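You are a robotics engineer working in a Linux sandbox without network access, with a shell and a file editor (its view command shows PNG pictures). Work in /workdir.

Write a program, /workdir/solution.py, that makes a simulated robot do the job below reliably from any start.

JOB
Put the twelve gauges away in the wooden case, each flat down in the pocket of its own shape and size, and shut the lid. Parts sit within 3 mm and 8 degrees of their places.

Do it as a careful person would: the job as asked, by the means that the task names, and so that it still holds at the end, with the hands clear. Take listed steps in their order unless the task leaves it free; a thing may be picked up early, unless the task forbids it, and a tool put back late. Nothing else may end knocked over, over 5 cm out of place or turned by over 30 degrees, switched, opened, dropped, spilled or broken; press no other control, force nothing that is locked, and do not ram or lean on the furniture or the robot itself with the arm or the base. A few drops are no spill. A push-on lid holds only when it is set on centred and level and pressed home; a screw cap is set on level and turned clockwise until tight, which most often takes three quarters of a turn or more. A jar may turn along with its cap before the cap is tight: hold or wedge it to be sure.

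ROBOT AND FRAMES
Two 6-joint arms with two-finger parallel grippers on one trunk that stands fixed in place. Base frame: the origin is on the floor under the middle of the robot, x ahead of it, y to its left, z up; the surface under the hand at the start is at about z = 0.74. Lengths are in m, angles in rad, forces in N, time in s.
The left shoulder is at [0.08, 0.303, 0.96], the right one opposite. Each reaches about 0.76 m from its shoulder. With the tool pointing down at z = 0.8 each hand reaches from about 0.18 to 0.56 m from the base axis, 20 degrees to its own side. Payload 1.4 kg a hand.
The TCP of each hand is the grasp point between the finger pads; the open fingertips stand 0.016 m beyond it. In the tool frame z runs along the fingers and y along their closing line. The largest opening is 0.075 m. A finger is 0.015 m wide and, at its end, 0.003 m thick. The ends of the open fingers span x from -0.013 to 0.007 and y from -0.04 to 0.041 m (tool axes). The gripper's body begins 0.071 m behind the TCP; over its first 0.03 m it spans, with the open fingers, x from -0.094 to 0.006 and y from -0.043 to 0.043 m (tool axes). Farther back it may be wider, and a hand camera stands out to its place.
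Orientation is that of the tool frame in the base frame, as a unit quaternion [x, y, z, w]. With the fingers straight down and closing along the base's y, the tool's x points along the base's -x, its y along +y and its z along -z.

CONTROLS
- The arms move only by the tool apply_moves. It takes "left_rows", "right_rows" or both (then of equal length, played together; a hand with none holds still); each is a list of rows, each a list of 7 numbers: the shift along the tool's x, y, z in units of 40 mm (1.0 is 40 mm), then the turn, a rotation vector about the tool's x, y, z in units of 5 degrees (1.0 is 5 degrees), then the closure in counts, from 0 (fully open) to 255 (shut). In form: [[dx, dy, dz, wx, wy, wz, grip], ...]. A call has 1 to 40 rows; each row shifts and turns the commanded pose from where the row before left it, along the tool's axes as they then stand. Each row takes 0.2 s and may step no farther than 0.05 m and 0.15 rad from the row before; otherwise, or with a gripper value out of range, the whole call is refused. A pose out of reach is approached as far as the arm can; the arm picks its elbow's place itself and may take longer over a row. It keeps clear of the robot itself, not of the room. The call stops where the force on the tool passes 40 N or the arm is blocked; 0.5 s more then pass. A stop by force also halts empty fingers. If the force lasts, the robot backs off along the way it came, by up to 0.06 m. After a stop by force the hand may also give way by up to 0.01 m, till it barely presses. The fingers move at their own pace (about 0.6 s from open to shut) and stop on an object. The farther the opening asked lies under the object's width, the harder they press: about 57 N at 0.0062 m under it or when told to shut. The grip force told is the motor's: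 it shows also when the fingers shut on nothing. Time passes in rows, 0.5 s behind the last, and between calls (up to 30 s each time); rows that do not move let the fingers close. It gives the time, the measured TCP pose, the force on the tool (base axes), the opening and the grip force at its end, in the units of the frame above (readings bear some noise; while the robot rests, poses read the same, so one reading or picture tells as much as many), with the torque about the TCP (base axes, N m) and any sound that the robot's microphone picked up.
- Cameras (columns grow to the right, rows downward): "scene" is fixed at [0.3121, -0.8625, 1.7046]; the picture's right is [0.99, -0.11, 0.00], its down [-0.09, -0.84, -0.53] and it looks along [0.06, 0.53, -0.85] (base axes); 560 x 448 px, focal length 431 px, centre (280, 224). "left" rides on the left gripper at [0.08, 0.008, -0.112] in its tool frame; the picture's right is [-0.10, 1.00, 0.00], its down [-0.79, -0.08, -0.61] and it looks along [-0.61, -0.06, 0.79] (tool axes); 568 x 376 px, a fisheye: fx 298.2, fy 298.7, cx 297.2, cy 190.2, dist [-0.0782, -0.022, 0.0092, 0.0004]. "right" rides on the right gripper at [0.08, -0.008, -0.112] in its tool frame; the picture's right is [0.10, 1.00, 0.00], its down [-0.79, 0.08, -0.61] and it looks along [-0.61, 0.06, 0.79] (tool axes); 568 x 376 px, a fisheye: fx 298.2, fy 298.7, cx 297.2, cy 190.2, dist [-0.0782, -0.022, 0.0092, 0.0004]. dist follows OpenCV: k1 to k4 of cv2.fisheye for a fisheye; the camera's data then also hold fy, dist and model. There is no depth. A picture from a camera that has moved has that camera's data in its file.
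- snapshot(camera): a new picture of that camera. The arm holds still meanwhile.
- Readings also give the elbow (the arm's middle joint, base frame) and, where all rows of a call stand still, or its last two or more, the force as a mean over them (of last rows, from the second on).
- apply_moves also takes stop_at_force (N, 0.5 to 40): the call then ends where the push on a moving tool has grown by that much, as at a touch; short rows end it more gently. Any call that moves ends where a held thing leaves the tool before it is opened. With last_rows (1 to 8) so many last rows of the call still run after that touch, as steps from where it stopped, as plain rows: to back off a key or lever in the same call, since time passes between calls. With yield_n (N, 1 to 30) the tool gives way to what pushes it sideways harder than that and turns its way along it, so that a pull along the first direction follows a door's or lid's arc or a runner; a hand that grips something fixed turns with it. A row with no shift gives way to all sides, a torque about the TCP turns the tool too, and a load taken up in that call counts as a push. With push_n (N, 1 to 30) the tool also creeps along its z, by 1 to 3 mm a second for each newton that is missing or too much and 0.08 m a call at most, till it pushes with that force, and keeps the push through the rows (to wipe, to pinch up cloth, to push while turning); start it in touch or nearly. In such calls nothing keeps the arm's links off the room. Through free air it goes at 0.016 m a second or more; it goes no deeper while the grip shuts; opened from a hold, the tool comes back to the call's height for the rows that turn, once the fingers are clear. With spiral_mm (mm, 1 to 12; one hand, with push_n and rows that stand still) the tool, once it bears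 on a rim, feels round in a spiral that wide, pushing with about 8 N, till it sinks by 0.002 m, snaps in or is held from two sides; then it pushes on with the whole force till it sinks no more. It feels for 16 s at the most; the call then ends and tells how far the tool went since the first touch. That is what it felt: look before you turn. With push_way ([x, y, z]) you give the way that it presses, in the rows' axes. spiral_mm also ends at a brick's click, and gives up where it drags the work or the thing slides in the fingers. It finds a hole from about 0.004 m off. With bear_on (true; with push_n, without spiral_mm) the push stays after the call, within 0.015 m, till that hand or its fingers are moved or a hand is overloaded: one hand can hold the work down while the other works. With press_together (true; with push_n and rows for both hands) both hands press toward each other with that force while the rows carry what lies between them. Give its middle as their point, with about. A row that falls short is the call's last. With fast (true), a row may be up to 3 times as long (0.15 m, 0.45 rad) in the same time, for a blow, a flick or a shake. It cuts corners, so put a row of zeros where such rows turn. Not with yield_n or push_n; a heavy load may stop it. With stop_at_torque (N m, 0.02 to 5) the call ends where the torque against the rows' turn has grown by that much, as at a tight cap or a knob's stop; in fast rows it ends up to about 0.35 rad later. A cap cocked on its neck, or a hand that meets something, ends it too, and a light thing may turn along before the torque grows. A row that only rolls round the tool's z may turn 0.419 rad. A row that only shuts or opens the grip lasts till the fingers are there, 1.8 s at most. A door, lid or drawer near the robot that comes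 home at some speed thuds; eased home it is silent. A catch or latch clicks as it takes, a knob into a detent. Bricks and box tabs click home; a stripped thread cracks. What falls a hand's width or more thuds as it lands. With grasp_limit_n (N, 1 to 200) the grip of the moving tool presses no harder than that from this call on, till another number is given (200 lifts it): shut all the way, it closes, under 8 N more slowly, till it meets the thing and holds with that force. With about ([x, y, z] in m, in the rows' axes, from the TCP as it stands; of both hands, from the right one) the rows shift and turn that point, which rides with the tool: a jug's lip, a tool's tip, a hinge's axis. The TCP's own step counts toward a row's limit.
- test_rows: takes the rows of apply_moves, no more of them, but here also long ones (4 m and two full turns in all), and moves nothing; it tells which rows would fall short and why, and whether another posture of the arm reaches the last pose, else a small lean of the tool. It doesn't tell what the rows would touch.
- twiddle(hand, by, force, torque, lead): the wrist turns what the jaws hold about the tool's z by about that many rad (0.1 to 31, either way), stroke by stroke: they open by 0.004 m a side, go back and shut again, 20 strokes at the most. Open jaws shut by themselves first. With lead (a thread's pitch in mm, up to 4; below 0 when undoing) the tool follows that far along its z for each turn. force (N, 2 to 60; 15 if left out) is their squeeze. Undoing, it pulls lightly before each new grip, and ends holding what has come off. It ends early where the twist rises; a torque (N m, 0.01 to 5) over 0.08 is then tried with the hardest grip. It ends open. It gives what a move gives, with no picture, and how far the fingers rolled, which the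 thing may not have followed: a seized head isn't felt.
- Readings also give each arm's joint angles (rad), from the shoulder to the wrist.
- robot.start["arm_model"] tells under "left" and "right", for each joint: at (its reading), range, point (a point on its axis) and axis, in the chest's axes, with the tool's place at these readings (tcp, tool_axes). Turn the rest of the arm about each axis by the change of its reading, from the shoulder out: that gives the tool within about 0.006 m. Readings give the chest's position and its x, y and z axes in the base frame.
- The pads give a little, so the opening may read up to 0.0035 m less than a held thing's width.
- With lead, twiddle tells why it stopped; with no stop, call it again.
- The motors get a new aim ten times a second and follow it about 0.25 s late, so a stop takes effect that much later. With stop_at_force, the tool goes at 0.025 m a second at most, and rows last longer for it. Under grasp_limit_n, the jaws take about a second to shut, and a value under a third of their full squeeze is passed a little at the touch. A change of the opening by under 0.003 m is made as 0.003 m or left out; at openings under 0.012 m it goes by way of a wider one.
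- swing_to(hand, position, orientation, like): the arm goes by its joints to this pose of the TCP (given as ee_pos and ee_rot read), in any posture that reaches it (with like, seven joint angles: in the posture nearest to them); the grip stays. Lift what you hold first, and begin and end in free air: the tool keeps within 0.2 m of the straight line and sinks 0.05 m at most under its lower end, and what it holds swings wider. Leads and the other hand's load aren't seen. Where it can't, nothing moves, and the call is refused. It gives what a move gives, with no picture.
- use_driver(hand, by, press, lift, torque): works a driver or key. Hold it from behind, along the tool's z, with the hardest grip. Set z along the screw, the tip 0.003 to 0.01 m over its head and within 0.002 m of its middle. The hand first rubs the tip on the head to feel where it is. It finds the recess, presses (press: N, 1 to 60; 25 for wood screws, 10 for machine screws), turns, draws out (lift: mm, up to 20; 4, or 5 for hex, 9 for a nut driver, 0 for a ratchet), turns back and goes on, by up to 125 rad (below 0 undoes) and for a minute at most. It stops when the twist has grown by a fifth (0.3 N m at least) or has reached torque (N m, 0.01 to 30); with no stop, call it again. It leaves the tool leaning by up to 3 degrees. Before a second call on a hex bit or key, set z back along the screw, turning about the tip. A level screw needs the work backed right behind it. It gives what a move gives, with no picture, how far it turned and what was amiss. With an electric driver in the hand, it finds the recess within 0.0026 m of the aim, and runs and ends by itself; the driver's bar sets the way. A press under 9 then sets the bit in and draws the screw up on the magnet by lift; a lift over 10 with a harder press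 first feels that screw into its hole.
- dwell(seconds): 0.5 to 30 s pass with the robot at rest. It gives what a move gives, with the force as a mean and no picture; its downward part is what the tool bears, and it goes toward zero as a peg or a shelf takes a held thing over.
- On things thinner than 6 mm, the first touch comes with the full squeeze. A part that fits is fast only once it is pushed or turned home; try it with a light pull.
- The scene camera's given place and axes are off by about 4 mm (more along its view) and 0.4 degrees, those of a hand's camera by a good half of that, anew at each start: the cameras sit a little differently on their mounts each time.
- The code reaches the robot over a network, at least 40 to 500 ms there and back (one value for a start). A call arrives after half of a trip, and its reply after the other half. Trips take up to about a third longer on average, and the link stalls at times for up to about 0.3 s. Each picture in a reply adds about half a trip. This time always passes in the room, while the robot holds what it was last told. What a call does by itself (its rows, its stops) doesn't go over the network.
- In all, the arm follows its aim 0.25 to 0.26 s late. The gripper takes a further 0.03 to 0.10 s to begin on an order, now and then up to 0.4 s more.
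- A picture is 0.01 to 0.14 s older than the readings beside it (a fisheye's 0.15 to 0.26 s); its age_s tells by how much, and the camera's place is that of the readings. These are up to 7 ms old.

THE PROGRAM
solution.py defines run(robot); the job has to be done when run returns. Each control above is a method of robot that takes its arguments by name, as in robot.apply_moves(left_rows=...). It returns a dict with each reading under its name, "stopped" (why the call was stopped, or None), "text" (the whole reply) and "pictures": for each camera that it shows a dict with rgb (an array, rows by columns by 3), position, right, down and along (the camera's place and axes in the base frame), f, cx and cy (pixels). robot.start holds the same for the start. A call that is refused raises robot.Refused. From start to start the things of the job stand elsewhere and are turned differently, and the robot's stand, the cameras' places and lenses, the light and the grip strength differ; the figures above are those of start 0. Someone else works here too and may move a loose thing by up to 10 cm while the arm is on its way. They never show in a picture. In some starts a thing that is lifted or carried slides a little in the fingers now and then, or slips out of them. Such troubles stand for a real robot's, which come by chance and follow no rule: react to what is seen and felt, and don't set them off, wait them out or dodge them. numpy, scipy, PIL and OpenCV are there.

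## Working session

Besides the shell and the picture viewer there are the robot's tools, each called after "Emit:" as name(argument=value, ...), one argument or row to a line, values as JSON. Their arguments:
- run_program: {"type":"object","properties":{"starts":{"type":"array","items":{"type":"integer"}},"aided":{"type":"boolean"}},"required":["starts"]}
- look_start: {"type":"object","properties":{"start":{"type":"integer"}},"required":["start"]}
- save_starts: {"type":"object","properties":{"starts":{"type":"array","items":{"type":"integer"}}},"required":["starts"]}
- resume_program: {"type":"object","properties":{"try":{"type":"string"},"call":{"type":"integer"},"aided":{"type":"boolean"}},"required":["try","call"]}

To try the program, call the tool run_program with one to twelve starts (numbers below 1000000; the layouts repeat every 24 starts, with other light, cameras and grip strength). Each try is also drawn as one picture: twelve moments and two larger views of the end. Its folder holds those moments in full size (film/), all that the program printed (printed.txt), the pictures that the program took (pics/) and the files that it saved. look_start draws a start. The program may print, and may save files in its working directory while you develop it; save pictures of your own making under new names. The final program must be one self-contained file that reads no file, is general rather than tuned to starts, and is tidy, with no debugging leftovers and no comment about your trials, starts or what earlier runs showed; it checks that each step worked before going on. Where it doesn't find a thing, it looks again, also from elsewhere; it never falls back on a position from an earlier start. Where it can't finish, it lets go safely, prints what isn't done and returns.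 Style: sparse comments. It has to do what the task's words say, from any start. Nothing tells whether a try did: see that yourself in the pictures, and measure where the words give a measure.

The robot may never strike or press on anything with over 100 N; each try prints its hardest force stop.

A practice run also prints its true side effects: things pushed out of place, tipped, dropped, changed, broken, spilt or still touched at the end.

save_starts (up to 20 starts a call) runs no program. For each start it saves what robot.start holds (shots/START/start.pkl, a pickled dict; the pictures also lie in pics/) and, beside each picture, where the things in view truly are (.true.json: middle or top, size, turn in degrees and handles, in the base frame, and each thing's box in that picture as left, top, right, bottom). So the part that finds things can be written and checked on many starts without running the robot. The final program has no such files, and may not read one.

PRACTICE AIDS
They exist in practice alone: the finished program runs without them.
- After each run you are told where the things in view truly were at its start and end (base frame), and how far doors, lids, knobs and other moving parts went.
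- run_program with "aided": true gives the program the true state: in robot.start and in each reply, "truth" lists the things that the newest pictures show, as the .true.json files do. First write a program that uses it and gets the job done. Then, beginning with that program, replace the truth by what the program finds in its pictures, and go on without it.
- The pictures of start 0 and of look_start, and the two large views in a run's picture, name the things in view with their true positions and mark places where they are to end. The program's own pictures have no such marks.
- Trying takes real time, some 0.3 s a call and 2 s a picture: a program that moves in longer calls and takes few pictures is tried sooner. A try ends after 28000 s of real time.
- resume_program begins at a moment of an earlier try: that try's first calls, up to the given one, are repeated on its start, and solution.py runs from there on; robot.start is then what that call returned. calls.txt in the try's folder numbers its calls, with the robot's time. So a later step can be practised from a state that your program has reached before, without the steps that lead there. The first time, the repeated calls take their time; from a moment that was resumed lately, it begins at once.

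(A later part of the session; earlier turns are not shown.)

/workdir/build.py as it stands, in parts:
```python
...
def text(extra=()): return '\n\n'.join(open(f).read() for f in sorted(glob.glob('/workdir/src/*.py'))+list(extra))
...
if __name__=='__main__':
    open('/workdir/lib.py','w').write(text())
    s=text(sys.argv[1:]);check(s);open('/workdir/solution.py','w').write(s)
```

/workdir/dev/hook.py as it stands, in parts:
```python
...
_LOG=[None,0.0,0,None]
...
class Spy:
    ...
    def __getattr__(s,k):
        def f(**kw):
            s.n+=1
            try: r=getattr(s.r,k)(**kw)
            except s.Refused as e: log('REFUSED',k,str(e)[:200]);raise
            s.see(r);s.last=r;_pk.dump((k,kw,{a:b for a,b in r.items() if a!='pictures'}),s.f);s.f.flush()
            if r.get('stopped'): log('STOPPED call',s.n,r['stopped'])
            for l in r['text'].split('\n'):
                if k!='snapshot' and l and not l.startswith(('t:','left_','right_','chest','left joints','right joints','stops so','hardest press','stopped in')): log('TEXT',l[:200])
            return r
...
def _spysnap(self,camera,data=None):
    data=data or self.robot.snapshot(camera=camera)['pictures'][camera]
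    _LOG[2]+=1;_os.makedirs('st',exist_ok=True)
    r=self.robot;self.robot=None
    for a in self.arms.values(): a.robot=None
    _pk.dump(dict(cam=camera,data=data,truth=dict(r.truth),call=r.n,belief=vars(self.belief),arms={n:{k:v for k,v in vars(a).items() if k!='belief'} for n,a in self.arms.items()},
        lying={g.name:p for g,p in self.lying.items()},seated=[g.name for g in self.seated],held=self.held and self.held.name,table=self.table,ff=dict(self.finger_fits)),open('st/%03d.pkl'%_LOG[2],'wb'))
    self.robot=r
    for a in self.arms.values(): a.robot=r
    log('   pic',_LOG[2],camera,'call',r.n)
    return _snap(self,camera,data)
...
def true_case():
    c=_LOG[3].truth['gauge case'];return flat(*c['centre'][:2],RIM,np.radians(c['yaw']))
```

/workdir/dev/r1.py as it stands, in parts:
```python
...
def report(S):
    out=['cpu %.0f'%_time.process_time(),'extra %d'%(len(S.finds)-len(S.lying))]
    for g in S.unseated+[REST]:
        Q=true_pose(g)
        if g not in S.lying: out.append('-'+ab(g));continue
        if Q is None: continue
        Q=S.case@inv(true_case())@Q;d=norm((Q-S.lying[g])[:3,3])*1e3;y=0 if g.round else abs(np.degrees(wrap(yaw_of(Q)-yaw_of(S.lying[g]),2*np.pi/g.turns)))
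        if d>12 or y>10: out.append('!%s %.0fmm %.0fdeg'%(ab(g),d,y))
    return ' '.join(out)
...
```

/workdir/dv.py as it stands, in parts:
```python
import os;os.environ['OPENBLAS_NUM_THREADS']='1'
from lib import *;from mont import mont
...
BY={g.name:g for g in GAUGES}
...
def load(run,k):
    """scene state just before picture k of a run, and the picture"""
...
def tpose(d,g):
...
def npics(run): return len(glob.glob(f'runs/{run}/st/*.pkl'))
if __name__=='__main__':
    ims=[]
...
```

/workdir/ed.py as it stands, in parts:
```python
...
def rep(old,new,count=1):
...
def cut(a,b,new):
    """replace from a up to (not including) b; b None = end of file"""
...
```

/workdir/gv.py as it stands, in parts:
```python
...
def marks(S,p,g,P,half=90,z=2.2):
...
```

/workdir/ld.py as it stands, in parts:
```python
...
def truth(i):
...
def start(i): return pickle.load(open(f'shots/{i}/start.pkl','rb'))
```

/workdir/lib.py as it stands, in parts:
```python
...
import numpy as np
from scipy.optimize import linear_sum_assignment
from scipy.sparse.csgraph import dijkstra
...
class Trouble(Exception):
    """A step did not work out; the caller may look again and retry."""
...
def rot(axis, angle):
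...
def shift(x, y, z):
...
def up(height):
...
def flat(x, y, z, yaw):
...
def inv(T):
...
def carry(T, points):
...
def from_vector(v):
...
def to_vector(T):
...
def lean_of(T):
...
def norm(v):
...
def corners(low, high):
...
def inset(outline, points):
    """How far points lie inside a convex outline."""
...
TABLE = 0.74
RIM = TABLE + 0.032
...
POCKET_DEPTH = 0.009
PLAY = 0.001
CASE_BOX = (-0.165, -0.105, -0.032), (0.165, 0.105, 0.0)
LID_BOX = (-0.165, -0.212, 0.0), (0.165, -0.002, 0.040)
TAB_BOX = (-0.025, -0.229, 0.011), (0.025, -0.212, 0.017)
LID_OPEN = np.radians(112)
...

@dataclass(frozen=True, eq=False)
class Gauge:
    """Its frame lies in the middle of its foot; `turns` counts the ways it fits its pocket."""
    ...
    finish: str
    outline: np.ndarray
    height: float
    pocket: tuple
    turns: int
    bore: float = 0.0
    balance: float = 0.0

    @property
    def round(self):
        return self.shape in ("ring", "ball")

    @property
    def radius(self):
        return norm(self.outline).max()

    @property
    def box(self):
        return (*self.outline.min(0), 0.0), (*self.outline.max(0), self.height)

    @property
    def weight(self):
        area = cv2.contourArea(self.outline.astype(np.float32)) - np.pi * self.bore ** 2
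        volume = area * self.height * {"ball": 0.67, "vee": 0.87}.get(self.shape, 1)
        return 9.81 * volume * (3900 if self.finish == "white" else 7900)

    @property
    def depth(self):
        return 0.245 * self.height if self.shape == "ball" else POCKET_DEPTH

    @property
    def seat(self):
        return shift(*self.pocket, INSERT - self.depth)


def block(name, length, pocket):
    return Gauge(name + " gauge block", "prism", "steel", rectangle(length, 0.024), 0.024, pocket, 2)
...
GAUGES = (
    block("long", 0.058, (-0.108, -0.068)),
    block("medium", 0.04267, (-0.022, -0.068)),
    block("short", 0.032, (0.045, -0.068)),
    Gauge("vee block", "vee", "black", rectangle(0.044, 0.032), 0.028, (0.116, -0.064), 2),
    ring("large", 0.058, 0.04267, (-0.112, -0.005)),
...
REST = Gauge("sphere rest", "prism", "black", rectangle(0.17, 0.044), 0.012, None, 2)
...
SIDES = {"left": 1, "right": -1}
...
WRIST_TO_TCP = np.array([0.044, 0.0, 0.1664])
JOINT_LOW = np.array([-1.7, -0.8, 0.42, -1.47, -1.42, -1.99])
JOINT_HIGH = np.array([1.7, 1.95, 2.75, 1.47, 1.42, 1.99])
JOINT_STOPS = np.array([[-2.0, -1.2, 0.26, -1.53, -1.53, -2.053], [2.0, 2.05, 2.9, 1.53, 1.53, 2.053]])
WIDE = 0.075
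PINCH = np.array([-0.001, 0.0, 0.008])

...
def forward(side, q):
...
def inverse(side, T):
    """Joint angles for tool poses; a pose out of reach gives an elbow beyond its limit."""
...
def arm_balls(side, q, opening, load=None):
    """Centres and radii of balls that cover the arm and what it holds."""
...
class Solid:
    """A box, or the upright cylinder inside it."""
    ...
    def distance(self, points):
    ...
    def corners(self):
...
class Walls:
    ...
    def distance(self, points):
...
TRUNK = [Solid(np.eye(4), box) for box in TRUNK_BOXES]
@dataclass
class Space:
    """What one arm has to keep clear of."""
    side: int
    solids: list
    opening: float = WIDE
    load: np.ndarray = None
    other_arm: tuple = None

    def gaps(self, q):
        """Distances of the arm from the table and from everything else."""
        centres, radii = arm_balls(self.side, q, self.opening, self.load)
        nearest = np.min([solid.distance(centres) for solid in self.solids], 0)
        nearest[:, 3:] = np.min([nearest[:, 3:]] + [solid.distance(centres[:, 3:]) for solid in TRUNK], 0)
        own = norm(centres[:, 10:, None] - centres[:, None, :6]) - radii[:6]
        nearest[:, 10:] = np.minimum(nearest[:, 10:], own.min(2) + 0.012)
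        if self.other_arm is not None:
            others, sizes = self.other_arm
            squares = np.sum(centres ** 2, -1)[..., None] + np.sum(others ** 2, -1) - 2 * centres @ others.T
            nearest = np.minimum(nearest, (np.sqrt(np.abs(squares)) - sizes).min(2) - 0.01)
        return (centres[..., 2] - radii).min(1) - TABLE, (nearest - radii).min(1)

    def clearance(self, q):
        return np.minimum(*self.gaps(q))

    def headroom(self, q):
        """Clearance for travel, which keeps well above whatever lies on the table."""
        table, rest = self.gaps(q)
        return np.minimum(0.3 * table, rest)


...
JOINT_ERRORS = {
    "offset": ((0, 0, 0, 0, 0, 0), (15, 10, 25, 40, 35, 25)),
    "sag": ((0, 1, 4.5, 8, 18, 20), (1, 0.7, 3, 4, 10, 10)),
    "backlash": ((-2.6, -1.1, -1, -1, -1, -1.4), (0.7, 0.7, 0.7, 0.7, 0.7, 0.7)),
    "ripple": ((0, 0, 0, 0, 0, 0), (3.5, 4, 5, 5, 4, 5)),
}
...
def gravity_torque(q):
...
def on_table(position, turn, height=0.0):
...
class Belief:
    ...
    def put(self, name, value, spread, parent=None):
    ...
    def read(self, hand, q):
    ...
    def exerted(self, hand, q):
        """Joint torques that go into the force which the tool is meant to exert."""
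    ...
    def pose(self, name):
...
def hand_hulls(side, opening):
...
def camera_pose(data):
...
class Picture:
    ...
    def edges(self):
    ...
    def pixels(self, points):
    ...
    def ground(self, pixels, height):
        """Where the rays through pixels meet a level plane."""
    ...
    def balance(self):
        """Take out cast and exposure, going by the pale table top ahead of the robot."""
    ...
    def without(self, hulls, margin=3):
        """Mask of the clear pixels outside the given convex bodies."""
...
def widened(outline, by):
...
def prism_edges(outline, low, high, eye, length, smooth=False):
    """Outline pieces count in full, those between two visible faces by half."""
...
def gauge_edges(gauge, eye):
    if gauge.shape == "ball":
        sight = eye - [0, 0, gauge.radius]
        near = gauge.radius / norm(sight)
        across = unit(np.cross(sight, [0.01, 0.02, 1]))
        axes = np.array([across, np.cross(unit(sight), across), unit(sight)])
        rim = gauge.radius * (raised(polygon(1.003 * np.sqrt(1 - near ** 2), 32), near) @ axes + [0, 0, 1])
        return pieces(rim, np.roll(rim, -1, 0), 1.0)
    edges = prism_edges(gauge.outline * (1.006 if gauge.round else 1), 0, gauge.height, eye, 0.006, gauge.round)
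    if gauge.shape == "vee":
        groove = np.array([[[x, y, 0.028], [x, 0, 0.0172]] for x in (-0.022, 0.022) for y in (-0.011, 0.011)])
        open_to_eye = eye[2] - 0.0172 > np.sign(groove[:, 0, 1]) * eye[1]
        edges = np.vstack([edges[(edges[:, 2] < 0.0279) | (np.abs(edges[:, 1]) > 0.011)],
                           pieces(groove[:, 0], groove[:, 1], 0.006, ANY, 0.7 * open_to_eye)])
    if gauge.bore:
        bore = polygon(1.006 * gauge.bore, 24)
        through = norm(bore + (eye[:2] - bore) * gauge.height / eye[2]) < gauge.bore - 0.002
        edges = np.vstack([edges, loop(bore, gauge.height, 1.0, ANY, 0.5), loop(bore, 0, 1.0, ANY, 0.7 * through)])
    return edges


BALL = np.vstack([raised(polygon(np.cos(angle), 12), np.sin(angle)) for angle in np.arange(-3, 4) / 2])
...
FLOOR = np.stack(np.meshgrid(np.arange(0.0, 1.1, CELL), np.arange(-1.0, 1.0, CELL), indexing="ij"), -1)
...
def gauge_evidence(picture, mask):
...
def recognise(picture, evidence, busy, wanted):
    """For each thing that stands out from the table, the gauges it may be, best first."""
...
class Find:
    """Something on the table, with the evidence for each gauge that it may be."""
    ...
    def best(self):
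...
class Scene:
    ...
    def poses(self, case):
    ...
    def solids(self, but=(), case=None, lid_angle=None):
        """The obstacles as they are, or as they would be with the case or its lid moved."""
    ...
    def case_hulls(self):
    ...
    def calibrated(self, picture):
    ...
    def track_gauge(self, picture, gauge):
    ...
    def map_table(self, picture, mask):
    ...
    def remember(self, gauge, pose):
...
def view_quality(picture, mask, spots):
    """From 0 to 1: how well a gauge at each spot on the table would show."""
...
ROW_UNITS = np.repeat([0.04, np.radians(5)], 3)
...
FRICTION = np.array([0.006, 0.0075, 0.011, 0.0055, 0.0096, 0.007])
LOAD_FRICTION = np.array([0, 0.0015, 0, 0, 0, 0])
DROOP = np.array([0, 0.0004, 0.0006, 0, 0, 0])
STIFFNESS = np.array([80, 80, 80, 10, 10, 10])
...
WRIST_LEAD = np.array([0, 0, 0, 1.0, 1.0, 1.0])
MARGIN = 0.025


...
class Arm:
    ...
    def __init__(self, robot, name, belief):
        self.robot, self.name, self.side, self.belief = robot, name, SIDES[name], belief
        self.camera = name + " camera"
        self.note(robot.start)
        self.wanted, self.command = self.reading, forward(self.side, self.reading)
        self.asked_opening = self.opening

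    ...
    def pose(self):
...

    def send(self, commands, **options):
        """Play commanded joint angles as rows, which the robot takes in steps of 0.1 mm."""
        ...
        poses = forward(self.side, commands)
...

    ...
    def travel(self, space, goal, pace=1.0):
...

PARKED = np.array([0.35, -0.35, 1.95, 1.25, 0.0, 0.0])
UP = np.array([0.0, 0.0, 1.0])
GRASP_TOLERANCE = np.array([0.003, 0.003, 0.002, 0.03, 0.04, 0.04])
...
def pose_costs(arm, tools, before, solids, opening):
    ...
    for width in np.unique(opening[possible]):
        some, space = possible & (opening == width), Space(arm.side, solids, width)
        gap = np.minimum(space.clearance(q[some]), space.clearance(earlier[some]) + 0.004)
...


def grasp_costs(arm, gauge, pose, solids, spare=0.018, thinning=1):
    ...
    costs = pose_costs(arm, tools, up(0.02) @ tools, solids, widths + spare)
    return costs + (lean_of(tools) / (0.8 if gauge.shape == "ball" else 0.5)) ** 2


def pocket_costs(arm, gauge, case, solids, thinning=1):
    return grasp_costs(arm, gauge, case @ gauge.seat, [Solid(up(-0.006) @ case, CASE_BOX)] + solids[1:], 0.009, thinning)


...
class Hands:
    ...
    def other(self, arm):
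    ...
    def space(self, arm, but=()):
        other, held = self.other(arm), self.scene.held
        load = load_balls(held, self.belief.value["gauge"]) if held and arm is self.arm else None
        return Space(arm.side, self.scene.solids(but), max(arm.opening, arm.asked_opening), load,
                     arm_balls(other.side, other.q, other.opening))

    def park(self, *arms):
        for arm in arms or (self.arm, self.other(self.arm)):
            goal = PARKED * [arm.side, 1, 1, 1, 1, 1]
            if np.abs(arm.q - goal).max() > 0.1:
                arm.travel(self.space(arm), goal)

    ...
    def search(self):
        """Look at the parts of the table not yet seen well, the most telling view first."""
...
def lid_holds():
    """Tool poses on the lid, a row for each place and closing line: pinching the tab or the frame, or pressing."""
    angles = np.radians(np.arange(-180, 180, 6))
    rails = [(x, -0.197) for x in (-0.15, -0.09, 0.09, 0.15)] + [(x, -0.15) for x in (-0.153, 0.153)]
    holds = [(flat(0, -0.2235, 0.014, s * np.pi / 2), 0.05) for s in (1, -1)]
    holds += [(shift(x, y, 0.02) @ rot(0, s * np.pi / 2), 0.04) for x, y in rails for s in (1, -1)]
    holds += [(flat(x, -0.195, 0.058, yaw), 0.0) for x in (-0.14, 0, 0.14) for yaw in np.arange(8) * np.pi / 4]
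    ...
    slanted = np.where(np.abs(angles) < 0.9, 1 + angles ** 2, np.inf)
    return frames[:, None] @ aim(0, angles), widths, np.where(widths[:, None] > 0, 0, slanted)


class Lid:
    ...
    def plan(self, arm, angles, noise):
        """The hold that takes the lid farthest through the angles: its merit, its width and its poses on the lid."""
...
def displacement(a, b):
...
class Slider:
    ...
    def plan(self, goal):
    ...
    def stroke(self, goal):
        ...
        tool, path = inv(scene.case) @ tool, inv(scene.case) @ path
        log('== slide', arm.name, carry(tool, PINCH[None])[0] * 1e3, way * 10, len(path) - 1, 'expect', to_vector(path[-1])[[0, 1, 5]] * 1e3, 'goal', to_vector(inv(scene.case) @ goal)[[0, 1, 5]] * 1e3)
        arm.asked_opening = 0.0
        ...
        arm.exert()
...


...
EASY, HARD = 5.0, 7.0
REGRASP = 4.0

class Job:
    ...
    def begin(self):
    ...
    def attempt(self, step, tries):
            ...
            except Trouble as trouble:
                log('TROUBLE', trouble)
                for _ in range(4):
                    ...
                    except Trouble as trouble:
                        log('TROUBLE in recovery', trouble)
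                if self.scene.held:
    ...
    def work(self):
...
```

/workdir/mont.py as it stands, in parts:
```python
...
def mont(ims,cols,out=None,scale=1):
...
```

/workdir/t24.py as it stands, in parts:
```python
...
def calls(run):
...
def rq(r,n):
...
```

View /workdir/v/m.png

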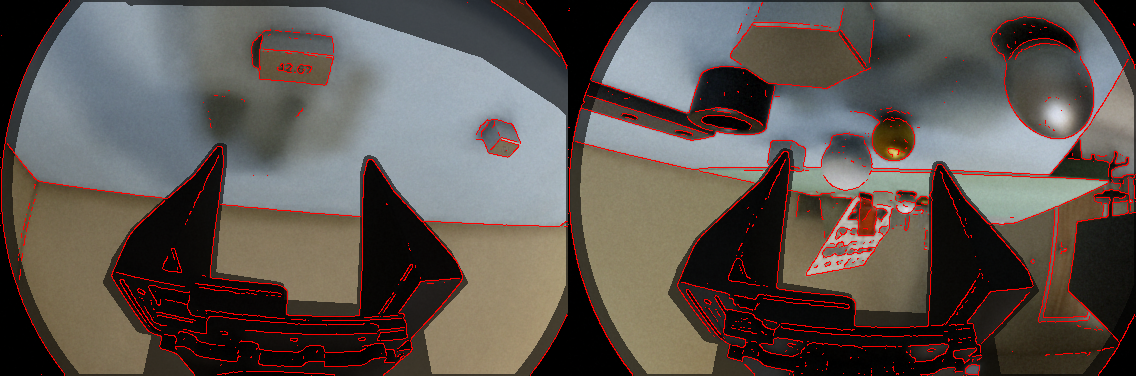

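```bash
cd /workdir && python3 - <<'E'
from ed import *
rep("from scipy.optimize import linear_sum_assignment","from scipy.optimize import least_squares, linear_sum_assignment")
rep("JOINT_LOW = np.array([-1.7, -0.8, 0.42, -1.47, -1.42, -1.99])\nJOINT_HIGH = np.array([1.7, 1.95, 2.75, 1.47, 1.42, 1.99])",
    "JOINT_LOW = np.array([-1.7, -0.8, 0.52, -1.47, -1.42, -1.99])\nJOINT_HIGH = np.array([1.7, 1.95, 2.75, 1.47, 1.42, 1.99])\nJOINT_SLACK = np.array([0.2, 0.05, 0.08, 0.035, 0.07, 0.035])")
rep("PARKED = np.array([0.35, -0.35, 1.95, 1.25, 0.0, 0.0])\n","")
rep("WIDE = 0.075\n","PARKED = {side: np.array([0.35 * side, -0.35, 1.95, 1.25, 0.0, 0.0]) for side in SIDES.values()}\nWIDE = 0.075\n")
rep("""            goal = PARKED * [arm.side, 1, 1, 1, 1, 1]
            if np.abs(arm.q - goal).max() > 0.1:
                arm.travel(self.space(arm), goal)""","""            if np.abs(arm.q - PARKED[arm.side]).max() > 0.1:
                arm.travel(self.space(arm), PARKED[arm.side])""")
cut('''@dataclass
class Space:''','''    def clearance(self, q):''','''class Space:
    """What one arm has to keep clear of."""

    def __init__(self, arm, solids, opening, load=None, other_q=None):
        self.side, self.error, self.solids, self.opening, self.load = arm.side, arm.usual_error, solids, opening, load
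        self.other_arm = arm_balls(-arm.side, PARKED[-arm.side] if other_q is None else other_q, WIDE)

    def gaps(self, q):
        """Distances of the arm from the table and from everything else."""
        centres, radii = arm_balls(self.side, q, self.opening, self.load)
        others, sizes = self.other_arm
        squares = np.sum(centres ** 2, -1)[..., None] + np.sum(others ** 2, -1) - 2 * centres @ others.T
        nearest = np.min([solid.distance(centres) for solid in self.solids]
                         + [(np.sqrt(np.abs(squares)) - sizes).min(2) - 0.025], 0)
        # The robot guards its own body by the joints' readings, not by their true angles.
        as_read = arm_balls(self.side, q - self.error, self.opening, self.load)[0]
        nearest[:, 3:] = np.min([nearest[:, 3:], TRUNK[0].distance(as_read[:, 3:]) - 0.005]
                                + [solid.distance(centres[:, 3:]) for solid in TRUNK], 0)
        own = norm(centres[:, 10:, None] - centres[:, None, :6]) - radii[:6]
        nearest[:, 10:] = np.minimum(nearest[:, 10:], own.min(2) + 0.012)
        return (centres[..., 2] - radii).min(1) - TABLE, (nearest - radii).min(1)

''')
rep("Space(arm.side, solids, width)","Space(arm, solids, width)")
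rep("""        other, held = self.other(arm), self.scene.held
""","""        held = self.scene.held
""")
rep("""        return Space(arm.side, self.scene.solids(but), max(arm.opening, arm.asked_opening), load,
                     arm_balls(other.side, other.q, other.opening))""","""        return Space(arm, self.scene.solids(but), max(arm.opening, arm.asked_opening), load, self.other(arm).q)""")
cut('''    @property
    def limits(self):''','''    def send(self''','''    @property
    def usual_error(self):
        value = self.belief.value
        return value[self.name, "offset"] + value[self.name, "sag"] * USUAL_TORQUE

    @property
    def limits(self):
        return JOINT_LOW + np.maximum(self.usual_error, -0.04), JOINT_HIGH + np.minimum(self.usual_error, 0.04)

    def reaches(self, q, slack=0.0):
        low, high = self.limits
        return np.all((q > low - slack) & (q < high + slack), -1)

    def solve(self, pose):
        """Joint angles for a pose; at the joints' limits the tool keeps its place and leans instead."""
        if np.ndim(pose) > 2:
            return np.array([self.solve(one) for one in pose])
        low, high = self.limits + np.outer([-1, 1], JOINT_SLACK)
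        q = inverse(self.side, pose)
        if self.reaches(q, JOINT_SLACK):
            return q
        nearest = least_squares(lambda q: to_vector(inv(pose) @ forward(self.side, q)) * np.repeat([1000, 25], 3),
                                np.clip(q, low, high), bounds=(low, high), max_nfev=25)
        if norm(nearest.fun) > 6:
            raise Trouble("out of reach")
        return nearest.x

''')
rep("MARGIN = 0.025\n","USUAL_TORQUE = gravity_torque(np.array([0, 0.7, 1.3, 0.9, 0, 0]))\nMARGIN = 0.025\n")
# bevelled edges
rep("    edges = prism_edges(gauge.outline * (1.006 if gauge.round else 1), 0, gauge.height, eye, 0.006, gauge.round)\n",
    "    outline = widened(gauge.outline, -BEVEL) * (1.006 if gauge.round else 1)\n    edges = prism_edges(outline, BEVEL, gauge.height - BEVEL, eye, 0.006, gauge.round)\n")
rep("(edges[:, 2] < 0.0279)","(edges[:, 2] < 0.027)")
rep("PLAY = 0.001\n","PLAY = 0.001\nBEVEL = 0.0002\n")
rep("    return costs + (lean_of(tools) / (0.8 if gauge.shape == \"ball\" else 0.5)) ** 2\n",
    "    return costs + (lean_of(tools @ rot(1, -0.1)) / (0.65 if gauge.shape == \"ball\" else 0.52)) ** 2\n")
rep("REGRASP = 4.0","REGRASP = 2.5")
rep("[Solid(up(-0.006) @ case, CASE_BOX)] + solids[1:], 0.009, thinning)","[Solid(up(-0.006 * (gauge.shape == \"ball\")) @ case, CASE_BOX)] + solids[1:], 0.009, thinning)")
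s=open('dev/hook.py').read()
s=s.replace("table=self.table,","table=self.table,finds=[({g.name:v for g,v in f.votes.items()},{g.name:v for g,v in f.poses.items()},f.weight,f.sharpest) for f in self.finds],tv=self.table_votes.astype(np.float16),")
s=s.replace("            s.n+=1\n","            s.n+=1\n            if _LOG[1]>LIMIT[0] or len(_TR)>LIMIT[1]: raise SystemError('cut off')\n")
s+='''LIMIT=[1500,14];_TR=[]
def where(t):
    _TR.append(t);return str(t)[:70]+' @'+'>'.join(f.name for f in _tb.extract_tb(t.__traceback__)[1:])
'''
open('dev/hook.py','w').write(s)
rep("log('TROUBLE', trouble)","log('TROUBLE', where(trouble))");rep("log('TROUBLE in recovery', trouble)","log('TROUBLE', where(trouble))")
s=open('dv.py').read().replace("S.d=d\n","S.d=d\n    if 'finds' in d: S.table_votes=d['tv'].astype(float);S.finds=[Find({BY[n]:v for n,v in a.items()},{BY[n]:v for n,v in b.items()},w,h) for a,b,w,h in d['finds']]\n");open('dv.py','w').write(s)
E
cat > mock.py <<'E'
"""mock.py layouts... : planning-only runs (world = belief); logs in runs/mock_N"""
import os,sys,time,traceback,pickle;os.environ['OPENBLAS_NUM_THREADS']='1'
import build,ld
exec(compile(build.text(),'/workdir/lib.py','exec'));open('/workdir/lib.py','w').write(build.text())
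cv2.setNumThreads(1);np.set_printoptions(linewidth=220,suppress=True,precision=0)
class W: pass
def log(*a): print('%6.1f'%W.t,*a,file=W.f,flush=True)
def report(S): return 'cpu %.0f'%(time.process_time()-W.c0)+''.join(' -'+g.name for g in S.unseated if g not in S.lying)
def true_offset(*a): return ''
def where(t):
    W.n+=1
    if W.n>8: raise SystemError('cut off')
    return str(t)+' @'+'>'.join(f.name for f in traceback.extract_tb(t.__traceback__)[1:])
def alltruth(i):
    T=ld.truth(i)
    for j in (i+24,i-24):
        if 0<=j<40:
            for k,t in ld.truth(j).items(): T.setdefault(k,t)
    return T
def setup(i):
    os.makedirs(f'runs/mock_{i:02d}',exist_ok=True);W.f=open(f'runs/mock_{i:02d}/log.txt','w');W.t=W.n=W.pics=0;W.c0=time.process_time();W.T=alltruth(i)
    W.true={g:flat(*W.T[g.name]['centre'][:2],W.T[g.name]['centre'][2]-g.height/2,np.radians(W.T[g.name]['yaw'])*(not g.round)) for g in (*GAUGES,REST) if g.name in W.T}
    r=Mock(i);W.J=J=Job(r);J.scene.seated={g for g in GAUGES if g not in W.true}
    rg=np.random.default_rng(i)
    for h in SIDES: J.scene.belief.value[h,'offset']=rg.normal(0,1,6)*JOINT_ERRORS['offset'][1]/1000
    return J
class Mock:
    class Refused(Exception): pass
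    def __init__(s,i): s.start=ld.start(i);s.r=dict(s.start,stopped=None,text='');s.cmd={};s.q={}
    def snapshot(s,camera): W.t+=.5;W.pics+=1;return s.start
    def swing_to(s,hand,position,orientation,like):
        s.cmd[hand]=shift(*position);s.cmd[hand][:3,:3]=Rotation.from_quat(orientation).as_matrix();s.q[hand]=inverse(SIDES[hand],s.cmd[hand]);W.t+=1;return s.r
    def apply_moves(s,**kw):
        h='left' if 'left_rows' in kw else 'right';Q=[];S=W.J.scene;arm=S.arms[h];names=[f.name for f in traceback.extract_stack()][3:-2]
        for row in kw[h+'_rows']:
            v=np.array(row[:6])*ROW_UNITS;assert norm(v[:3])<=.05 and norm(v[3:])<=.15
            s.cmd[h]=s.cmd[h]@from_vector(v);c=inverse(SIDES[h],s.cmd[h]);g=gravity_torque(c);c=c+DROOP*g-S.belief.exerted(h,c)/STIFFNESS;f=FRICTION+LOAD_FRICTION*abs(g)
            s.q[h]=np.clip(s.q[h],c-f,c+f);W.t+=.2
        W.t+=1;T=forward(SIDES[h],s.q[h]);s.r[h+'_ee_pos']=T[:3,3];s.r[h+'_ee_rot']=Rotation.from_matrix(T[:3,:3]).as_quat()
        o=WIDE*(1-row[6]/255)
        if o>0: s.r[h+'_opening']=o
        elif names[-1]=='jaws': s.r[h+'_opening']=float(sys._getframe(3).f_locals.get('width',0))
        elif s.r[h+'_opening']==s.r.get(h+'last'): s.r[h+'_opening']=0.
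        if o>0: s.r[h+'last']=o
        return s.r
def snap(self,camera,data=None):
    p=Picture(camera+' camera',data or self.robot.snapshot(camera)['pictures'][camera]);p.pose=self.belief.pose(p.camera);H=[]
    for n,a in self.arms.items(): H+=[carry(a.pose,x) for x in hand_hulls(a.side,a.opening)] if n==camera else [c+r*BALL for c,r in zip(*arm_balls(a.side,a.q,a.opening))]
    p.clear=p.without(H+[s.corners() for s in TRUNK]*(camera=='scene'))
    if camera in SIDES: self.open_view.setdefault(camera,copy.copy(p))
    return p
def find_case(self,pictures):
    c=W.T['gauge case'];self.belief.value['case']=self.belief.value['room']=flat(*c['centre'][:2],RIM,np.radians(c['yaw']));p=pictures[0];p.balance();self.map_table(p,p.without(self.case_hulls()));return True
def survey(self,p):
    m=p.without(self.case_hulls());self.covered=np.maximum(self.covered,view_quality(p,m,FLOOR.reshape(-1,2)).reshape(self.covered.shape))
    for g in list(W.true):
        if view_quality(p,m,W.true[g][None,:2,3])[0]>.3: self.remember(g,W.true.pop(g))
Scene.snap,Scene.find_case,Scene.survey=snap,find_case,survey
for n in 'track_case track_lid track_gauge calibrated sits_in_pocket'.split(): setattr(Scene,n,lambda *a,**k:True)
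def one(i):
    J=setup(i)
    try: J.work()
    except Exception: log('CRASH',traceback.format_exc()[-700:])
    L=open(W.f.name).read()
    return '%2d seated %d lid %.0f off %.0f t %.0f pics %d cpu %.0f moves %d lid %d slide %d troubles %d %s'%(i,len(J.scene.seated),np.degrees(J.scene.lid_angle),displacement(J.scene.case,J.home)*1e3,W.t,W.pics,time.process_time()-W.c0,L.count(' tilt '),L.count('== lid'),L.count('== slide'),W.n,'CRASH'*('CRASH' in L))
if __name__=='__main__':
    import multiprocessing as mp
    with mp.get_context('fork').Pool(2,maxtasksperchild=1) as P:
        for l in P.imap(one,[int(a) for a in sys.argv[1:]] or range(24)): print(l,flush=True)
E
cat > t27.py <<'E'
from mock import *
for i in range(24):
    J=setup(i);J.begin();S=J.scene
    for g in list(W.true): S.remember(g,W.true.pop(g))
    A=np.linspace(0,LID_OPEN,23);out=[]
    for keep in (1,0):
        if not keep: S.lying={g:p for g,p in S.lying.items() if g is REST}
        for a in J.hands.arms:
            m,_,w,h=J.lid.plan(a,A,0);out.append(int(np.degrees(A[len(h)-1])) if m>-99 else 0)
    print(i,out,end='; ')
E
python3 t27.py
```

```text
0 [0, 55, 0, 55]; 1 [112, 112, 112, 112]; 2 [86, 0, 86, 0]; 3 [0, 0, 0, 0]; 4 [96, 0, 96, 0]; 5 [0, 106, 0, 106]; 6 [0, 61, 0, 61]; 7 [112, 112, 112, 112]; 8 [112, 66, 112, 66]; 9 [101, 106, 101, 106]; 10 [0, 0, 0, 0]; 11 [61, 0, 61, 0]; 12 [112, 112, 112, 112]; 13 [0, 0, 0, 0]; 14 [106, 50, 106, 50]; 15 [0, 112, 0, 112]; 16 [101, 112, 101, 112]; 17 [101, 0, 101, 0]; 18 [112, 112, 112, 112]; 19 [0, 0, 0, 0]; 20 [0, 25, 0, 25]; 21 [0, 0, 0, 0]; 22 [25, 0, 25, 0]; 23 [112, 112, 112, 112]; 
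```

```bash
cd /workdir && python3 - <<'E'
from ed import *
rep("    holds = [(flat(0, -0.2235, 0.014, s * np.pi / 2), 0.05) for s in (1, -1)]\n",
    "    holds = [(flat(0, y, z, s * np.pi / 2), 0.05) for y, z in ((-0.2235, 0.014), (-0.229, 0.0165)) for s in (1, -1)]\n")
rep("np.arange(-180, 180, 6))","np.arange(-180, 180, 5))")
rep("np.where(widths[:, None] > 0, 0, slanted)","np.where(widths[:, None] > 0, 2.0 * (frames[:, 1, 3:] < -0.225), slanted)")
E
sed -i 's/for keep in (1,0)/for keep in (1,)/; s/print(i,out,end/print(i,out,(S.case@shift(0,-.12,0))[:2,3]*100,end/' t27.py; python3 t27.py
```

```text
0 [0, 55] [ 43. -27.]; 1 [112, 112] [34.  7.]; 2 [86, 0] [56.  4.]; 3 [112, 112] [23. -5.]; 4 [96, 0] [55.  5.]; 5 [0, 106] [ 55. -12.]; 6 [112, 112] [28.  8.]; 7 [112, 112] [35. -5.]; 8 [112, 66] [42.  3.]; 9 [101, 106] [37. -9.]; 10 [112, 112] [22. 13.]; 11 [112, 112] [ 26. -12.]; 12 [112, 112] [ 37. -10.]; 13 [112, 112] [31.  1.]; 14 [106, 50] [47.  1.]; 15 [0, 112] [ 42. -18.]; 16 [101, 112] [ 35. -14.]; 17 [101, 0] [50.  3.]; 18 [112, 112] [35.  4.]; 19 [0, 0] [ 76. -32.]; 20 [112, 112] [31. -6.]; 21 [0, 0] [64. 11.]; 22 [112, 112] [ 30. -12.]; 23 [112, 112] [34. -9.]; 
```

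```bash
cd /workdir && cat > t25.py <<'E'
from dv import *;from gv import marks
Scene.map_table=lambda *a:None;ims=[]
for run,k,n in (('012_start22',10,'medium gauge block'),('012_start7',5,'small master sphere')):
    S,p=load(run,k);g=BY[n];P=S.lying[g];ims.append(marks(S,p,g,P))
    S.survey(p);print([(f.best.name,f.place*1e3,round(f.weight,2)) for f in S.finds])
    if g in S.lying:
        ims.append(marks(S,p,g,S.lying[g]));S.belief.put('gauge',S.lying[g],on_table(.004,.08));print(S.track_gauge(p,g))
mont(ims,4,'v/m.png')
E
python3 t25.py
```

```text
[]
[]
```

View /workdir/v/m.png

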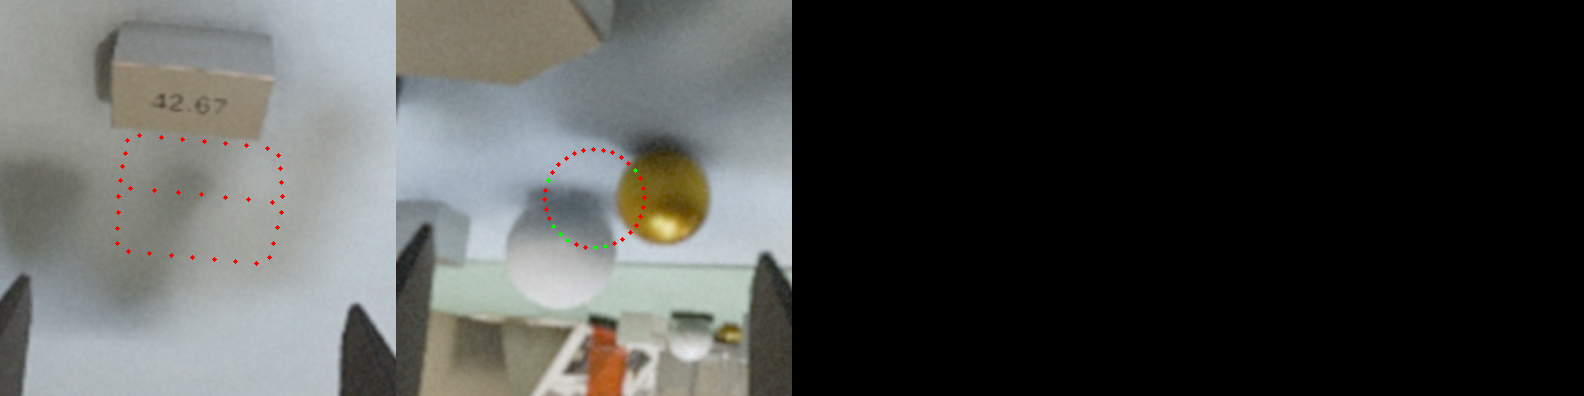

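```bash
cd /workdir && cat > t25.py <<'E'
from t24 import *
for run,k,n in (('012_start22',10,'medium gauge block'),('012_start7',5,'small master sphere')):
    S,p=load(run,k);g=BY[n];C=calls(run);c=S.d['call'];h=S.d['cam']
    print(C[c-1][0],rq(C[c-1][2],h)*1e3,S.arms[h].reading*1e3,S.arms[h].wanted*1e3,S.d['data']['age_s'],C[c+1][0],rq(C[c+1][2],h)*1e3,sep='\n')
    print([(j,t['centre']) for j in range(c-2,c+8) for t in C[j][2].get('truth',[]) if t['name']==n], list(C[c][2]))
    mask=p.without(S.case_hulls());busy=(p.edges[0]>.9)&mask;r,cc=np.nonzero(busy);print(busy.sum());busy[r,cc]=inset(S.table,p.ground(np.c_[cc,r],TABLE))>.012;print(busy.sum(),S.calibrated(p))
    print([(m[0].gauge.name,m[0].share,m[0].pose[:3,3]*1e3) for m in recognise(p,gauge_evidence(p,mask),busy,GAUGES)])
    for t in JOINT_ERRORS: print(t,S.belief.value[h,t]*1e3)
E
python3 t25.py; head -12 runs/012_start7/log.txt | tr -s ' '
```

```text
apply_moves
[ 125.1 1330.2  399.  1123.2  -20.9   93.8]
[ 125.1 1336.4  368.9 1131.4  -20.5   92.3]
[ 124.8 1310.5  426.4 1085.1  -20.8   99. ]
0.183
swing_to
[ 125.3 1339.7  371.5 1129.1  -19.5   93.9]
[(20, [0.619, -0.219, 0.752]), (21, [0.619, -0.219, 0.752]), (22, [0.619, -0.219, 0.752]), (23, [0.619, -0.219, 0.752]), (24, [0.619, -0.219, 0.752]), (25, [0.619, -0.219, 0.752]), (26, [0.619, -0.219, 0.752]), (27, [0.619, -0.219, 0.752]), (28, [0.619, -0.219, 0.752]), (29, [0.619, -0.219, 0.752])] ['stopped', 'text', 'taken', 'truth']
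1270
1145 True
[]
offset [ 19.7 -13.  -14.3 -24.5  50.8  -0.2]
sag [ 0.   0.6  3.3  7.3 13.9 20. ]
backlash [-2.6 -1.  -0.9 -1.  -0.8 -1.4]
ripple [ 0.3 -0.1 -0.   0.1  1.6 -0.5]
apply_moves
[1227.8 1101.3 1058.3  110.9  154.4   73.1]
[1226.5 1103.3 1061.8  103.2  154.8   71.6]
[1226.3 1108.2 1048.9  105.4  158.2   78. ]
0.216
swing_to
[1226.5 1102.8 1056.2  109.5  155.3   73.1]
[(5, [0.311, 0.333, 0.754]), (6, [0.311, 0.333, 0.754]), (7, [0.311, 0.333, 0.754]), (8, [0.311, 0.333, 0.754]), (9, [0.311, 0.333, 0.754]), (10, [0.311, 0.333, 0.754]), (11, [0.311, 0.333, 0.754]), (12, [0.311, 0.333, 0.754]), (13, [0.311, 0.333, 0.754]), (14, [0.311, 0.333, 0.754])] ['stopped', 'text', 'taken', 'truth']
5763
2475 True
[]
offset [ -3.4  11.5 -29.4  23.8 -27.7  39.3]
sag [ 0.   1.3  2.4  8.  18.  20. ]
backlash [-2.6 -1.1 -1.  -1.  -1.  -1.4]
ripple [-0.   0.  -0.1  0.  -0.2  0.5]
 0.0 pic 1 scene call 0
 0.0 pic 2 left call 0
 0.0 fit left 26/26 [ 0.7 -1.4 -2.3 -0.1 0.7 1.9]
 0.0 pic 3 right call 0
 0.0 fit right 26/26 [-4.1 -0.9 -1.5 0.8 -3.1 1. ]
 1.8 fit case 395/424 [-0.2 21.2 0.7 3.3 -2.1 68.1]
 1.8 fit case 352/404 [ -2.1 -33.1 -21.6 -62.8 10.1 -19.5]
 1.8 fit case 372/425 [ 5.8 -28.5 -15.2 -4.9 -25.3 37.2]
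 1.8 fit lid 137/173 [ 1.9 2.5 0.4 -1.9 0.8 -2.3]
 11.2 pic 4 scene call 5
 11.2 fit case 452/480 [-0.6 0.2 0.6 -0. 0.4 0.3]
 11.2 == prepare [-0. -0. 0.] cpu 8 extra 0
```

```bash
cd /workdir && cat > tv.py <<'E'
"""tv.py run k.. : pictures with true (green) and believed (red) things"""
from dv import *
ims=[]
for a in sys.argv[1:]:
    if '_' in a: run=a;continue
    S,p=load(run,int(a));im=p.rgb.clip(0,255).astype(np.uint8)[...,::-1].copy();cv2.putText(im,run+' '+a,(4,14),0,.45,(0,255,255))
    for g in (*GAUGES,REST):
        for P,c in ((tpose(S.d,g),(0,255,0)),(S.lying.get(g),(0,0,255))):
            if P is not None:
                for q in p.pixels(carry(P,gauge_edges(g,(inv(P)@p.pose)[:3,3])[::2,:3])): cv2.circle(im,np.round(q).astype(int),1,c,-1)
    ims.append(im)
mont(ims,min(3,len(ims)),'v/m.png')
E
python3 tv.py 012_start22 10 13 012_start7 5
```

```text
(no output)
```

View /workdir/v/m.png

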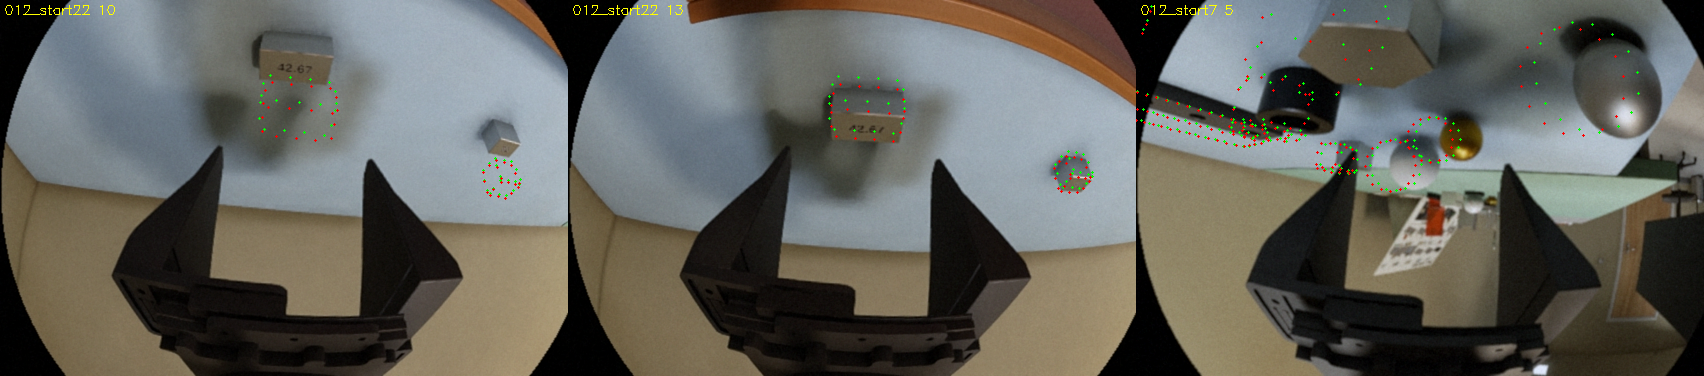

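```bash
cd /workdir && cat > t25.py <<'E'
from t24 import *
import re
for run in ('012_start7','012_start22'):
    C=calls(run);L=open(f'runs/{run}/log.txt').read().split('   pic ')[1:];out={0:[],1:[]}
    for b in L[3:150]:
        k,cam,_,c=b.split()[:4];c=int(c);m=re.search(r'fit case \S+ \[(.*?)\]',b)
        if cam=='scene' or C[c-1][0]!='apply_moves' or cam+'_rows' not in C[c-1][1]: continue
        R=np.array(C[c-1][1][cam+'_rows']);fast=norm(R[:,:3]).max()>.5
        if int(k) in (5,10,13) and fast: print(run,k,len(R),norm(R[-7:,:3])*40,norm(R[-7:,3:6])*5,C[c-1][2]['t']-[x[2]['t'] for x in C[:c-1] if 't' in x[2]][-1],C[c][2]['text'][:200])
        out[int(fast)].append(int(norm(np.array(m[1].split(),float)[:3])) if m else -1)
    print(out)
E
python3 t25.py | tr -d ,
```

```text
012_start7 5 25 [41.6 41.7 41.6 33.6 22.6 11.7  2.7] [3.3 3.3 3.3 2.5 1.7 1.  0.7] 10.100000000000001 taken
012_start7 10 29 [33.  33.1 33.  27.4 19.3 10.8  3.1] [6.  6.  6.  2.9 0.8 1.  2.6] 7.5 taken
012_start7 13 19 [42.2 40.8 44.6 34.5 23.8 12.8  3.2] [5.3 4.8 2.3 1.8 1.4 1.  0.8] 6.100000000000001 taken
{0: [3 -1 -1 -1 -1 -1 -1 1 3 1 1 -1 0 5 0 2 1 0 0 0 1 1 3 1 0 2 0 3 -1 -1] 1: [-1 14 9 2 2 3 -1 0 8 5 3 7 0 5 9 0 -1 -1 -1 -1 -1 4 -1 -1 -1 3 0 5 6 1 1 0 6 1 3 0 0 3 0 2 5 1 0 0 6 3 0 2 0 5 2 3 2 0 5 1 0 2 0 2 0 2 1 0 0 0 0 0 0 0 0 2 2 0 1 1 0 2 3 8 2 2 6 1 0 0 0 0 -1 -1 -1 -1 4 3 1 0 -1 0 -1]}
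012_start22 5 24 [31.4 32.1 32.7 26.6 17.8  9.   0.6] [7.1 7.1 7.1 4.9 2.7 0.8 1.1] 7.699999999999999 taken
012_start22 10 16 [31.4 31.2 30.9 26.1 18.2 10.1  3.8] [1.1 1.  1.1 0.9 1.1 1.1 1.2] 5.700000000000003 taken
{0: [-1 -1 -1 -1 -1 0 0 -1 -1 0 0 -1 -1 -1 -1 -1 -1 -1 -1 3 0 1 0 0 0 0 0 0 -1 -1 -1 -1 -1 1 -1 -1 -1 -1 -1 -1 -1 -1 2 -1 -1 1 -1 -1 -1 2 2 1 -1] 1: [3 -1 -1 5 -1 -1 5 3 0 3 3 -1 3 0 2 0 -1 -1 -1 -1 3 -1 -1 -1 -1 19 1 5 -1 -1 1 -1 1 0 0 1 2 6 3 4 2 1 2 2 2 2 5 -1 -1 -1 -1 5 -1 3 1 -1 2 -1 6 -1 -1 2 -1 -1 -1 -1 -1 2 1 2 0 1 1 -1 -1 -1 10]}
```

```bash
cd /workdir && cat > solution.py <<'E'
import time,cv2,numpy as np
def run(robot):
    ims=[]
    for k in range(3):
        p=robot.snapshot(camera='right')['pictures']['right'];ims.append(p['rgb'][...,::-1]);print(np.round(p['position'],3),np.round(p['along'],3));time.sleep(.5)
    cv2.imwrite('/workdir/v/m.png',np.hstack(ims)[::2,::2])
E
cat > t25.py <<'E'
from dv import *
import lib
S,p=load('012_start22',10)
mask=p.without(S.case_hulls());busy=(p.edges[0]>.9)&mask;r,cc=np.nonzero(busy);busy[r,cc]=inset(S.table,p.ground(np.c_[cc,r],TABLE))>.012
mg=lib.match_gauge
def spy(*a):
    m=mg(*a)
    if 'block' in m.gauge.name: print(m.gauge.name,a[-1],len(a[-2]),round(m.share,2),m.pose[:2,3]*1e3)
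    return m
lib.match_gauge=spy
recognise(p,gauge_evidence(p,mask),busy,GAUGES)
E
python3 t25.py | head -20
```

```text
long gauge block 35 4 -0.02 [ 566.9 -218.5]
medium gauge block 3 3 0.03 [ 586.6 -228. ]
medium gauge block 35 4 0.03 [ 586.6 -228. ]
short gauge block 3 3 0.1 [ 590.5 -218.7]
short gauge block 35 4 0.1 [ 590.5 -218.7]
vee block 35 4 -0.25 [ 564.4 -231.8]
long gauge block 24 6 -0.21 [601.9 -75.6]
medium gauge block 24 6 -0.07 [611.  -52.3]
short gauge block 3 3 0.13 [609.5 -59.2]
short gauge block 24 6 0.13 [609.5 -59.2]
vee block 24 6 -0.42 [615.9 -50.9]
```

Emit:
resume_program(
  try="012_start22",
  call=21,
  aided=true,
)

```text
start 22: the program ran to its end; ended at 68 s after 3 calls; force stops 0; side effects: none; picture: runs/013_start22/film.png
truly, at the start (base frame, m): gauge case middle [0.419, -0.117, 0.756], turned -90.0 degrees; long gauge block middle [0.246, 0.057, 0.752], turned -23.0 degrees; medium gauge block middle [0.619, -0.219, 0.752], turned 92.0 degrees; short gauge block middle [0.652, -0.019, 0.752], turned 93.0 degrees; vee block middle [0.31, -0.454, 0.754], turned 73.0 degrees; large ring gauge middle [0.251, -0.339, 0.752], turned 137.0 degrees; medium ring gauge middle [0.229, 0.209, 0.752], turned -107.0 degrees; small ring gauge middle [0.27, -0.526, 0.752], turned -34.0 degrees; hexagon gauge middle [0.338, 0.345, 0.752], turned -96.0 degrees; angle gauge middle [0.252, -0.244, 0.752], turned -132.0 degrees; large master sphere middle [0.316, 0.254, 0.761], turned 150.0 degrees; medium master sphere middle [0.353, 0.168, 0.757], turned -112.0 degrees; small master sphere middle [0.401, 0.237, 0.754], turned -114.0 degrees; sphere rest middle [0.48, 0.216, 0.746], turned -90.0 degrees; gauge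 case lid middle [0.59, -0.117, 0.863], turned to 112.0 degrees (shut 0.0, open 112.0)
truly, at the end (base frame, m): gauge case middle [0.419, -0.117, 0.756], turned -90.0 degrees; long gauge block middle [0.246, 0.057, 0.752], turned -23.0 degrees; medium gauge block middle [0.619, -0.219, 0.752], turned 92.0 degrees; short gauge block middle [0.652, -0.019, 0.752], turned 93.0 degrees; vee block middle [0.31, -0.454, 0.754], turned 73.0 degrees; large ring gauge middle [0.251, -0.339, 0.752], turned 137.0 degrees; medium ring gauge middle [0.229, 0.209, 0.752], turned -107.0 degrees; small ring gauge middle [0.27, -0.526, 0.752], turned -34.0 degrees; hexagon gauge middle [0.338, 0.345, 0.752], turned -96.0 degrees; angle gauge middle [0.252, -0.244, 0.752], turned -132.0 degrees; large master sphere middle [0.316, 0.254, 0.761], turned 150.0 degrees; medium master sphere middle [0.353, 0.168, 0.757], turned -112.0 degrees; small master sphere middle [0.401, 0.237, 0.754], turned -114.0 degrees; gauge case lid middle [0.418, -0.117, 0.798], turned to -0.0 degrees (shut 0.0, open 112.0); sphere rest middle [0.48, 0.216, 0.746], turned -90.0 degrees
truly, parts that move: gauge case lid turns from 0 (shut) to 112 (open) degrees: 112 at the start, -0 to 112 on the way, -0 at the end
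[ 0.503 -0.24   0.888] [ 0.811  0.121 -0.572]
[ 0.506 -0.24   0.893] [ 0.827  0.123 -0.549]
[ 0.505 -0.24   0.891] [ 0.822  0.122 -0.556]
```

View /workdir/v/m.png

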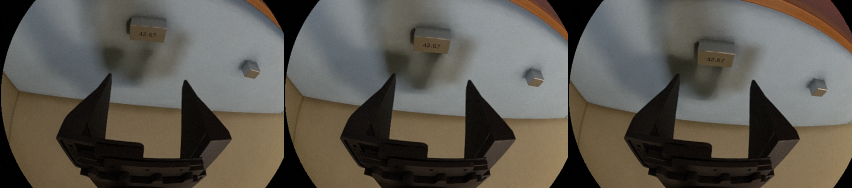

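```bash
cd /workdir && cat > t25.py <<'E'
from t24 import *
import re
run='012_start7'
C=calls(run);L=open(f'runs/{run}/log.txt').read().split('   pic ')[1:];out={0:[],1:[]};S,_=load(run,5)
for b in L[3:]:
    k,cam,_,c=b.split()[:4];c=int(c);m=re.search(r'fit case \S+ \[(.*?)\]',b)
    if cam=='scene' or C[c-1][0]!='apply_moves' or cam+'_rows' not in C[c-1][1] or not m: continue
    d=pickle.load(open(f'runs/{run}/st/{int(k):03d}.pkl','rb'));q=inverse(SIDES[cam],camera_pose(d['data'])@inv(S.mounts[cam]))
    slow=any(w in b for w in(' miss',' down','rehears'))
    out[1-slow].append((np.abs(q-rq(C[c-1][2],cam)).max()*1e3,norm(np.array(m[1].split(),float)[:3]),norm(np.array(m[1].split(),float)[3:])))
for k,v in out.items():
    v=np.array(v)
    for a,b in ((0,1),(1,2),(2,4),(4,8),(8,99)):
        m=(v[:,0]>=a)&(v[:,0]<b)
        if m.any(): print(k,a,m.sum(),np.percentile(v[m,1],[50,90]),np.percentile(v[m,2],[50,90]))
print([C[c][2]['right_ee_rot'] for c in (5,7)],C[5][2]['right_ee_pos'],d['data']['along'])
E
python3 t25.py
```

```text
0 1 15 [0.8 2.6] [1.5 5.5]
0 2 24 [0.6 2.8] [1.5 6.6]
0 4 45 [0.8 1.5] [2.  4.3]
0 8 19 [1.  1.9] [1.8 7. ]
1 0 2 [4.9 5.6] [10.8 12.8]
1 1 9 [1.6 4.9] [4.1 8.6]
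1 2 23 [2.3 6.4] [ 5. 11.]
1 4 47 [2.8 6.2] [ 6.3 12.6]
1 8 11 [3.7 8.1] [ 9.8 13.8]Traceback (most recent call last):
  File "/workdir/t25.py", line 16, in <module>
    print([C[c][2]['right_ee_rot'] for c in (5,7)],C[5][2]['right_ee_pos'],d['data']['along'])
           ~~~~~~~^^^^^^^^^^^^^^^^
KeyError: 'right_ee_rot'
```

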